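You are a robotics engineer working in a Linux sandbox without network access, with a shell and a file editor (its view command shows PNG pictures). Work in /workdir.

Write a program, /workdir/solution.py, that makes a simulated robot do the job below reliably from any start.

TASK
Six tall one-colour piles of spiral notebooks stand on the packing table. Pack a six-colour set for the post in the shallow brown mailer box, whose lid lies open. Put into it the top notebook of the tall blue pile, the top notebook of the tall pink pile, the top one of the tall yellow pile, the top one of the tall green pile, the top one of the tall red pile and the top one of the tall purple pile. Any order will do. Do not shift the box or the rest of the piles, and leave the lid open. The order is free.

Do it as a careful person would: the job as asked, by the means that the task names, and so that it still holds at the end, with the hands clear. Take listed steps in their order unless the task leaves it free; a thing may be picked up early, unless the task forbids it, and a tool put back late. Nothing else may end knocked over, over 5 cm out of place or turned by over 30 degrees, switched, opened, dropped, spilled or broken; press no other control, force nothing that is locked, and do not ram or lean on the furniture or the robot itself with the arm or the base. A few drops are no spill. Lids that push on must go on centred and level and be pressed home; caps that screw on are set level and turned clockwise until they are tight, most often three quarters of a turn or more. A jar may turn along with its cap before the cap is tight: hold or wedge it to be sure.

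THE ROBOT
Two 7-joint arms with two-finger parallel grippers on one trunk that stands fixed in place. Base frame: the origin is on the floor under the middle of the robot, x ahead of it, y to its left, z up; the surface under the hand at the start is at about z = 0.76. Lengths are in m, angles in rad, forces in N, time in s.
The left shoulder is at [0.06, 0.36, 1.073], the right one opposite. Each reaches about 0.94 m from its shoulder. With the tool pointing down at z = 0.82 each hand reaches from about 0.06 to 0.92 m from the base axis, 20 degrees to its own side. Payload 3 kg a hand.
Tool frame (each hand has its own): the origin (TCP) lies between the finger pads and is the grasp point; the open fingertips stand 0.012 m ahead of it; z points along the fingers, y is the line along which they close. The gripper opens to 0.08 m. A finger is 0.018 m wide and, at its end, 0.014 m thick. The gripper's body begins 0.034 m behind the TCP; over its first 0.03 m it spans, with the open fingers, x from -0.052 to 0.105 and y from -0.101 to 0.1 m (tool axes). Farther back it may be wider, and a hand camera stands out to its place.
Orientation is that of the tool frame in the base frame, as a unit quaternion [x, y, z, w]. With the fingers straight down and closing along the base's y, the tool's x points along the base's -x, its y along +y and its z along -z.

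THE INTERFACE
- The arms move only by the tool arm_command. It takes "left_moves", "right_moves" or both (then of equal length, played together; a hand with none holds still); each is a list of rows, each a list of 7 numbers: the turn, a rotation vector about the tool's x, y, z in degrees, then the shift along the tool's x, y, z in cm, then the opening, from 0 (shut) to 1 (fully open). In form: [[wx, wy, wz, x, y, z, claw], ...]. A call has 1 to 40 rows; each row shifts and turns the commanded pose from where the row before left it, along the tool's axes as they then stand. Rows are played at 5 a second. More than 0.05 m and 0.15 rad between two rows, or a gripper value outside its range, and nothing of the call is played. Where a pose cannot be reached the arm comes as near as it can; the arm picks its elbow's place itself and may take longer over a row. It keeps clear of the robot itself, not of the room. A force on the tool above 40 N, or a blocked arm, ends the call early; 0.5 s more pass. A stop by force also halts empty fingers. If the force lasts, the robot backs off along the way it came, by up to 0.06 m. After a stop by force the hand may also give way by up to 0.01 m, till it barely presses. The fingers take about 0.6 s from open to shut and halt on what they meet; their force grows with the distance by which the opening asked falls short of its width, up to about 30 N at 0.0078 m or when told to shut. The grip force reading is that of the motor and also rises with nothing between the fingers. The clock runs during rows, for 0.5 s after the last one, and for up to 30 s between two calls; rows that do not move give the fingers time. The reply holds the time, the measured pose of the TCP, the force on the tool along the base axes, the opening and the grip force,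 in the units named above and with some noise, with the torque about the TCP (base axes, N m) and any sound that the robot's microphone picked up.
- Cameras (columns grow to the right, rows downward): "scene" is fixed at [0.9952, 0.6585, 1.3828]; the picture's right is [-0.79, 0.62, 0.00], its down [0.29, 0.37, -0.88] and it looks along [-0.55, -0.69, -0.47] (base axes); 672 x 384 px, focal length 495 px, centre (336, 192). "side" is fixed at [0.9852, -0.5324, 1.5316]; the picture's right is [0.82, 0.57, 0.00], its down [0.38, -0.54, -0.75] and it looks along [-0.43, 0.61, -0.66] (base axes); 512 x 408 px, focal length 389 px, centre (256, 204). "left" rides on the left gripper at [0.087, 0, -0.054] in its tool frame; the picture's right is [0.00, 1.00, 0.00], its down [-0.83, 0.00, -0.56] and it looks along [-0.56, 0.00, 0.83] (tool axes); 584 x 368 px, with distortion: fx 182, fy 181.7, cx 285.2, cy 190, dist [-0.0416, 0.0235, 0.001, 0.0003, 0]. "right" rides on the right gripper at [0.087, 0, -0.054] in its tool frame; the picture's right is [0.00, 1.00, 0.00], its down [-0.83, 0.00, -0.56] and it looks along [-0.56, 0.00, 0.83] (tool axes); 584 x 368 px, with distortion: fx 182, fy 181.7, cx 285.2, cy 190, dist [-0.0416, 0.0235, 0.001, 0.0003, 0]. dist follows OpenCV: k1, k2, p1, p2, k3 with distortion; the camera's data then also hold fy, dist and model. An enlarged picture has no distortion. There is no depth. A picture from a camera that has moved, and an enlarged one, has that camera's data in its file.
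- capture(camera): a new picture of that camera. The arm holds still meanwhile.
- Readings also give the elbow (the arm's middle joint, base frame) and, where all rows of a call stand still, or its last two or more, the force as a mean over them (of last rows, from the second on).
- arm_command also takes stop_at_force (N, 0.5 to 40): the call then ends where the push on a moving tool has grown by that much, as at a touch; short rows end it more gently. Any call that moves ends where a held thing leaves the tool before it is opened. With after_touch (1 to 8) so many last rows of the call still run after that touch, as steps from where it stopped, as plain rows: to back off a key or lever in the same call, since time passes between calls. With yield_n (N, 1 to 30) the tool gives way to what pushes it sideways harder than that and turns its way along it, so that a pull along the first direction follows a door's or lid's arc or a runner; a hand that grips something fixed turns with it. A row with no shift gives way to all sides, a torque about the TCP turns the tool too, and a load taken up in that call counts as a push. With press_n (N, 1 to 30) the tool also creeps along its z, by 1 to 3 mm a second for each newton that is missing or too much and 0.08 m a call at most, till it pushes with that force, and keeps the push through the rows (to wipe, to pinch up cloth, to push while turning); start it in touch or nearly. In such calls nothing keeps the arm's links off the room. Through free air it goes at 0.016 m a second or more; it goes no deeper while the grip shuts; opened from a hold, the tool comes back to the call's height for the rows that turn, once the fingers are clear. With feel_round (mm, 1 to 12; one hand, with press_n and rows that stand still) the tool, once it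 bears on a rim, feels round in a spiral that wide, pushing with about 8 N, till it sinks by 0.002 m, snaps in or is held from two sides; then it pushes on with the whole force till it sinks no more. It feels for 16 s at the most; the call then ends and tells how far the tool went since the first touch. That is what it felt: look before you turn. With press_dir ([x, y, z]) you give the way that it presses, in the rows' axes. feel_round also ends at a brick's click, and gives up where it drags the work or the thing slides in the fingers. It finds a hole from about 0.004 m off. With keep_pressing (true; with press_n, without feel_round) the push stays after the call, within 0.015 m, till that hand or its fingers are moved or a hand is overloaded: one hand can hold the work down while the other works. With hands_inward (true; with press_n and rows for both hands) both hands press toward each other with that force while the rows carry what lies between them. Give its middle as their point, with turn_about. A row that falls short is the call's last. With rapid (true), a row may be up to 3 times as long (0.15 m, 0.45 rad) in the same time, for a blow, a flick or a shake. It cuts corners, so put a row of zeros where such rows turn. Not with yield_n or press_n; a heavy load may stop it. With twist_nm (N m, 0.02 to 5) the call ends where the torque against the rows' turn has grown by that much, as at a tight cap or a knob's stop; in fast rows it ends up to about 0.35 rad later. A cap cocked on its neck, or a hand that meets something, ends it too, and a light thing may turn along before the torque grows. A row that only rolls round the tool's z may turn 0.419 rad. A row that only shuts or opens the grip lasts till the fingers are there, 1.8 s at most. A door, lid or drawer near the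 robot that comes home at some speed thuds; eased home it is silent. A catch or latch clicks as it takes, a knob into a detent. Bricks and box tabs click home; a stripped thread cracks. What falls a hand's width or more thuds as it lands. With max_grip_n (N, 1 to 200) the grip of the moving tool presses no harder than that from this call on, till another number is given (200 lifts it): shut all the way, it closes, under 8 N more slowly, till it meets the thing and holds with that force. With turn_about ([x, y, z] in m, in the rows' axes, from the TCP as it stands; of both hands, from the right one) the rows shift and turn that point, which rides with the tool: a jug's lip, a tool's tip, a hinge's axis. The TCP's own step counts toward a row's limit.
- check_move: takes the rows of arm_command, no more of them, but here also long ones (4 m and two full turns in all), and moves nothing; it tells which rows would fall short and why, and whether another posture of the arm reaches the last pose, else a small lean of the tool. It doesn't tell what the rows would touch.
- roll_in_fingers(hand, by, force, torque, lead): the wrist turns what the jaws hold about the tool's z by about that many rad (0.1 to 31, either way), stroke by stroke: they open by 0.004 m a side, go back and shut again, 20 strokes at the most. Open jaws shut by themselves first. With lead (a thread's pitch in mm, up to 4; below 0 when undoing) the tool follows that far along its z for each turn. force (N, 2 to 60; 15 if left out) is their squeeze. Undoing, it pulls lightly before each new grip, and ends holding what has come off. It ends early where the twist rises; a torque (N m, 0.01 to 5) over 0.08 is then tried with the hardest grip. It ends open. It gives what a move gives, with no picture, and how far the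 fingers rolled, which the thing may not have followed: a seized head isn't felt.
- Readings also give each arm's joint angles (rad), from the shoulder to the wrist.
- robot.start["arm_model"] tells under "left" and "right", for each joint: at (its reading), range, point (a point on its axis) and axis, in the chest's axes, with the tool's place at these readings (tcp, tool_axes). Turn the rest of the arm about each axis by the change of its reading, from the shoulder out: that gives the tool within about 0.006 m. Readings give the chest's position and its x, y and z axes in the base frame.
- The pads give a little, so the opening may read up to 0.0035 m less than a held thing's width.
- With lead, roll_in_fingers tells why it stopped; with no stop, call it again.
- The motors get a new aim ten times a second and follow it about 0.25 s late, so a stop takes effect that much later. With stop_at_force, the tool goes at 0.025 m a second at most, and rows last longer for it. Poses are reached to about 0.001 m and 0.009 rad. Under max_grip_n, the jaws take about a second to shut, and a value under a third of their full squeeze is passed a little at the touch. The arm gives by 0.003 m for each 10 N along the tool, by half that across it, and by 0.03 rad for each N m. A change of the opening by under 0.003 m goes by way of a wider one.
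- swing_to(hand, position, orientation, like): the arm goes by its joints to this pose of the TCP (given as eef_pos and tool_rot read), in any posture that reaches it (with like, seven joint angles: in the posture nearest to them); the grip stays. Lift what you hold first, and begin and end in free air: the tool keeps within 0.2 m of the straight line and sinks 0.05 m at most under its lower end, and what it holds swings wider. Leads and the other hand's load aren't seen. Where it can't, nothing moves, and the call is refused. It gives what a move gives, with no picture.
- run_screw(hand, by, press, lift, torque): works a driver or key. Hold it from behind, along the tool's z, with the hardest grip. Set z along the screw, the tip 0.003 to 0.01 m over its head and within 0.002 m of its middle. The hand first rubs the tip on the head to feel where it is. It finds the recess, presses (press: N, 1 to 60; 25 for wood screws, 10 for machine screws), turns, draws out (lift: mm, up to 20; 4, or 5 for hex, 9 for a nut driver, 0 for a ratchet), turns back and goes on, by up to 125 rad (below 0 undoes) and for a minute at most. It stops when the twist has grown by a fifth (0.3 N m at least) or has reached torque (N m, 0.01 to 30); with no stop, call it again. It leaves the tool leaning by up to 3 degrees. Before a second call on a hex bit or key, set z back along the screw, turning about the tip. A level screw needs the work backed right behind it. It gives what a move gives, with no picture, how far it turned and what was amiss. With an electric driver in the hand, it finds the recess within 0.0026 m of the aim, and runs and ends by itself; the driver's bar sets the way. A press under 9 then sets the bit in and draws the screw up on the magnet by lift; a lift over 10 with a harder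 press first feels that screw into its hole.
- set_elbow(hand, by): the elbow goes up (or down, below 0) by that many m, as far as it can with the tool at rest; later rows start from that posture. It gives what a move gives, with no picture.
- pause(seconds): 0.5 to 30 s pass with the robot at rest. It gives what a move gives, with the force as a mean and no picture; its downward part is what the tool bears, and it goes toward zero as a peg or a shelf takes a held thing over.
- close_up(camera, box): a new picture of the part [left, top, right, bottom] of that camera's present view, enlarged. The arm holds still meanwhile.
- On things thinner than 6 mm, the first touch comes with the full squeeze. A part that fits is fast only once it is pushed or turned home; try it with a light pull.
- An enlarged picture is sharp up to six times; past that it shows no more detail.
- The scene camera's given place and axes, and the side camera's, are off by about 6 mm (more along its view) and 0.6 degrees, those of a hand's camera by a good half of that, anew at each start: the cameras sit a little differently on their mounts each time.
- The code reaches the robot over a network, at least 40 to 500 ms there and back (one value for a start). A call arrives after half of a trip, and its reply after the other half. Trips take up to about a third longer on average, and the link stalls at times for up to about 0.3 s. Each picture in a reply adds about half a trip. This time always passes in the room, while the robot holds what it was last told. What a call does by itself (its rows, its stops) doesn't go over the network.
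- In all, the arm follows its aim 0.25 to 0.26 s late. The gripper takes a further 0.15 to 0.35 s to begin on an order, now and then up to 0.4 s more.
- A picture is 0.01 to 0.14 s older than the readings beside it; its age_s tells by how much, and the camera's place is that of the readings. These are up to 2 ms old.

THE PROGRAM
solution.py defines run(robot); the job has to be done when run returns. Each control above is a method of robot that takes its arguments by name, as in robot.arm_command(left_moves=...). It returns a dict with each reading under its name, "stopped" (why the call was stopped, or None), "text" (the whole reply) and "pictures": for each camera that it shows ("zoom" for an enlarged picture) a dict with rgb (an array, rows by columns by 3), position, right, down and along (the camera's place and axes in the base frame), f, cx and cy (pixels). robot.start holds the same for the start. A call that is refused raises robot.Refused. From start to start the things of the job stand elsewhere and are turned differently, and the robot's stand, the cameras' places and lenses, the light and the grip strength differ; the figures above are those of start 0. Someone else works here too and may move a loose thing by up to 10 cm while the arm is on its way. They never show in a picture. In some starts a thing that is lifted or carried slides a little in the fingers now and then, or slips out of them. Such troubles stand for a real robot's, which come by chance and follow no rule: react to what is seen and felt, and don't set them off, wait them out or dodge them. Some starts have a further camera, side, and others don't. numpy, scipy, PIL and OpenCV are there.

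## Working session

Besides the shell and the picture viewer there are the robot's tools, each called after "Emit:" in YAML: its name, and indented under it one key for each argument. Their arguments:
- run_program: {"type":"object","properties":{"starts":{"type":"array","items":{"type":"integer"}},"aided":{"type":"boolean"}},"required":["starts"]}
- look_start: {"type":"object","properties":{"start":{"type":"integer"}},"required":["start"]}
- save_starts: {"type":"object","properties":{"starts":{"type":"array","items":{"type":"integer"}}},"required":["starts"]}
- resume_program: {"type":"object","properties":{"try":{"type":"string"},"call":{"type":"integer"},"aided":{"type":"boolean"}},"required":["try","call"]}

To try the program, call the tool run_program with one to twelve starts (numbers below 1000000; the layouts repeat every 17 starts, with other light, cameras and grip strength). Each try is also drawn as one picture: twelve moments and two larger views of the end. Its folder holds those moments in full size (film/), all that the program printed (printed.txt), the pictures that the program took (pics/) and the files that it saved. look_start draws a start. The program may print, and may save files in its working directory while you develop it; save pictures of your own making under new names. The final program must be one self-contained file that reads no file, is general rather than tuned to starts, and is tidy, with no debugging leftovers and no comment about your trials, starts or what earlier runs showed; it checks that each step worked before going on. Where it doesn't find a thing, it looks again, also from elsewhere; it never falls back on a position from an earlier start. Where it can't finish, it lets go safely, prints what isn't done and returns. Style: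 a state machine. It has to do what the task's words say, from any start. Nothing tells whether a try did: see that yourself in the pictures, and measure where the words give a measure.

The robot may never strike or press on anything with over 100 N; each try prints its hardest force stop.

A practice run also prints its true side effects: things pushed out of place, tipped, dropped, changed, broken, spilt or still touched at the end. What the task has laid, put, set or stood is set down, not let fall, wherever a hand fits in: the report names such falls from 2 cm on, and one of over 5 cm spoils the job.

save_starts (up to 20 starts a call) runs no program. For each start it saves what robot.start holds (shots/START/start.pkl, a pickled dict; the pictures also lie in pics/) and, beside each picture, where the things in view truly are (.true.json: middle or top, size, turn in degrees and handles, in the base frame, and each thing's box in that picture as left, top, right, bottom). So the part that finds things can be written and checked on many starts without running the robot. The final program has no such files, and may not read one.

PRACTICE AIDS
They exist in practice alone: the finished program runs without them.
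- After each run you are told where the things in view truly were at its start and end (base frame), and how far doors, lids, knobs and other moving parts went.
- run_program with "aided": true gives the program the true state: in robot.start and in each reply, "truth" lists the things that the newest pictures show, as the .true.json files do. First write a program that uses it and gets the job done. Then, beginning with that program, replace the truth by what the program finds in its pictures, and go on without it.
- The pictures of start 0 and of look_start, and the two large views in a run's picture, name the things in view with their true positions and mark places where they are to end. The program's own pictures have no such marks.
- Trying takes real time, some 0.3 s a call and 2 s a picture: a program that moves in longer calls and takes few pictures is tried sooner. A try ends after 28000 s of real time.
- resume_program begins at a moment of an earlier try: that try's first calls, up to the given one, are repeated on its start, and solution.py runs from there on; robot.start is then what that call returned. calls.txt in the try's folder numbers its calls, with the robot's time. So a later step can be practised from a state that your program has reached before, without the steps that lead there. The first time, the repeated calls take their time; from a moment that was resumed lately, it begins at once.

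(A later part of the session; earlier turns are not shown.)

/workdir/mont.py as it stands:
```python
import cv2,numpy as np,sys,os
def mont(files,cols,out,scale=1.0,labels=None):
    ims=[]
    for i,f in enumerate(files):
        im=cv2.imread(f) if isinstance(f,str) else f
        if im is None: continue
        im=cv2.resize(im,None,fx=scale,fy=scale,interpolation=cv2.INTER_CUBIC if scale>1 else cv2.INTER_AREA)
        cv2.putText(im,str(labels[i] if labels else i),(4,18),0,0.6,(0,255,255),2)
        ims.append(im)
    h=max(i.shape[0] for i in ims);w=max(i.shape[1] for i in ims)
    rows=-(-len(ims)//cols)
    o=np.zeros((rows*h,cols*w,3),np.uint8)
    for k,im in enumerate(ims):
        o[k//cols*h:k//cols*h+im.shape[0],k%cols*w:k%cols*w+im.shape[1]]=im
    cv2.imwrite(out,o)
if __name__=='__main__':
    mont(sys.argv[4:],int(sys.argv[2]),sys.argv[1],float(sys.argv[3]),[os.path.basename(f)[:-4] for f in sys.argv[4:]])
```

```bash
cd /workdir && wc -l solution.py && python3 -m py_compile solution.py && echo compiled && ls -d runs/039_* runs/040_* && ls $(ls -d runs/040_* | head -1) $(ls -d runs/040_* | head -1)/film && grep -nE "open\(|truth|NOTE|pickle|imwrite|np\.save|\.save\(" solution.py; mkdir -p v; python3 mont.py v/end.png 4 0.6 runs/039_*/film/11_* runs/040_*/film/11_*; ls -la v/end.png
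```

```text
1348 solution.py
compiled
runs/039_start131089
runs/039_start209868
runs/039_start255038
runs/039_start337897
runs/039_start377780
runs/039_start425194
runs/039_start5117
runs/039_start515159
runs/039_start568574
runs/039_start629027
runs/039_start686879
runs/039_start76535
runs/040_start753469
runs/040_start799047
runs/040_start858599
runs/040_start904585
runs/040_start965429
runs/040_start753469:
calls.txt
film
film.png
pics
printed.txt
solution.py

runs/040_start753469/film:
00_0s.png
01_28s.png
02_60s.png
03_85s.png
04_116s.png
05_147s.png
06_176s.png
07_221s.png
08_274s.png
09_343s.png
10_425s.png
11_517s.png
-rw-r--r-- 1 agent agent 2047779 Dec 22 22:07 v/end.png
```

View /workdir/v/end.png

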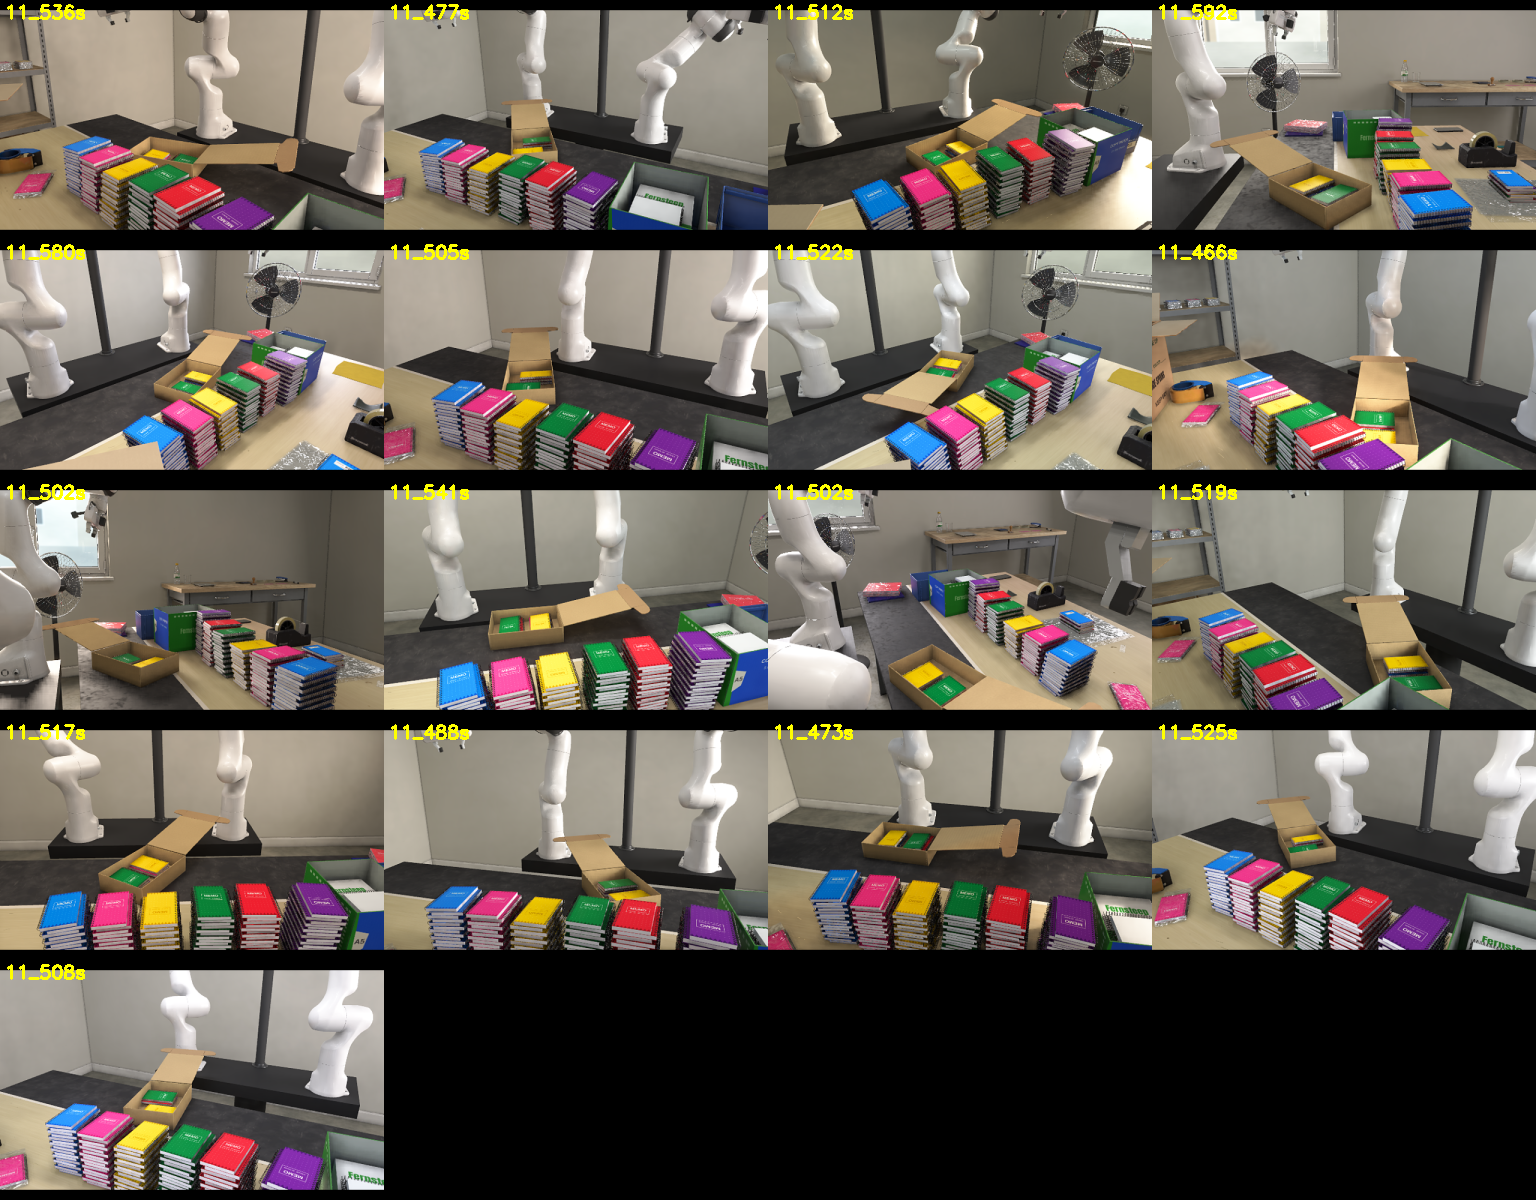

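```bash
cd /workdir && for d in runs/039_* runs/040_*; do cmp -s solution.py $d/solution.py && s=same || s=DIFF; echo "$d $s | $(tail -n 1 $d/printed.txt)"; done
```

```text
runs/039_start131089 same | All six notebooks are in the box.
runs/039_start209868 same | All six notebooks are in the box.
runs/039_start255038 same | All six notebooks are in the box.
runs/039_start337897 same | All six notebooks are in the box.
runs/039_start377780 same | All six notebooks are in the box.
runs/039_start425194 same | All six notebooks are in the box.
runs/039_start5117 same | All six notebooks are in the box.
runs/039_start515159 same | All six notebooks are in the box.
runs/039_start568574 same | All six notebooks are in the box.
runs/039_start629027 same | All six notebooks are in the box.
runs/039_start686879 same | All six notebooks are in the box.
runs/039_start76535 same | All six notebooks are in the box.
runs/040_start753469 same | All six notebooks are in the box.
runs/040_start799047 same | All six notebooks are in the box.
runs/040_start858599 same | All six notebooks are in the box.
runs/040_start904585 same | All six notebooks are in the box.
runs/040_start965429 same | All six notebooks are in the box.
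```

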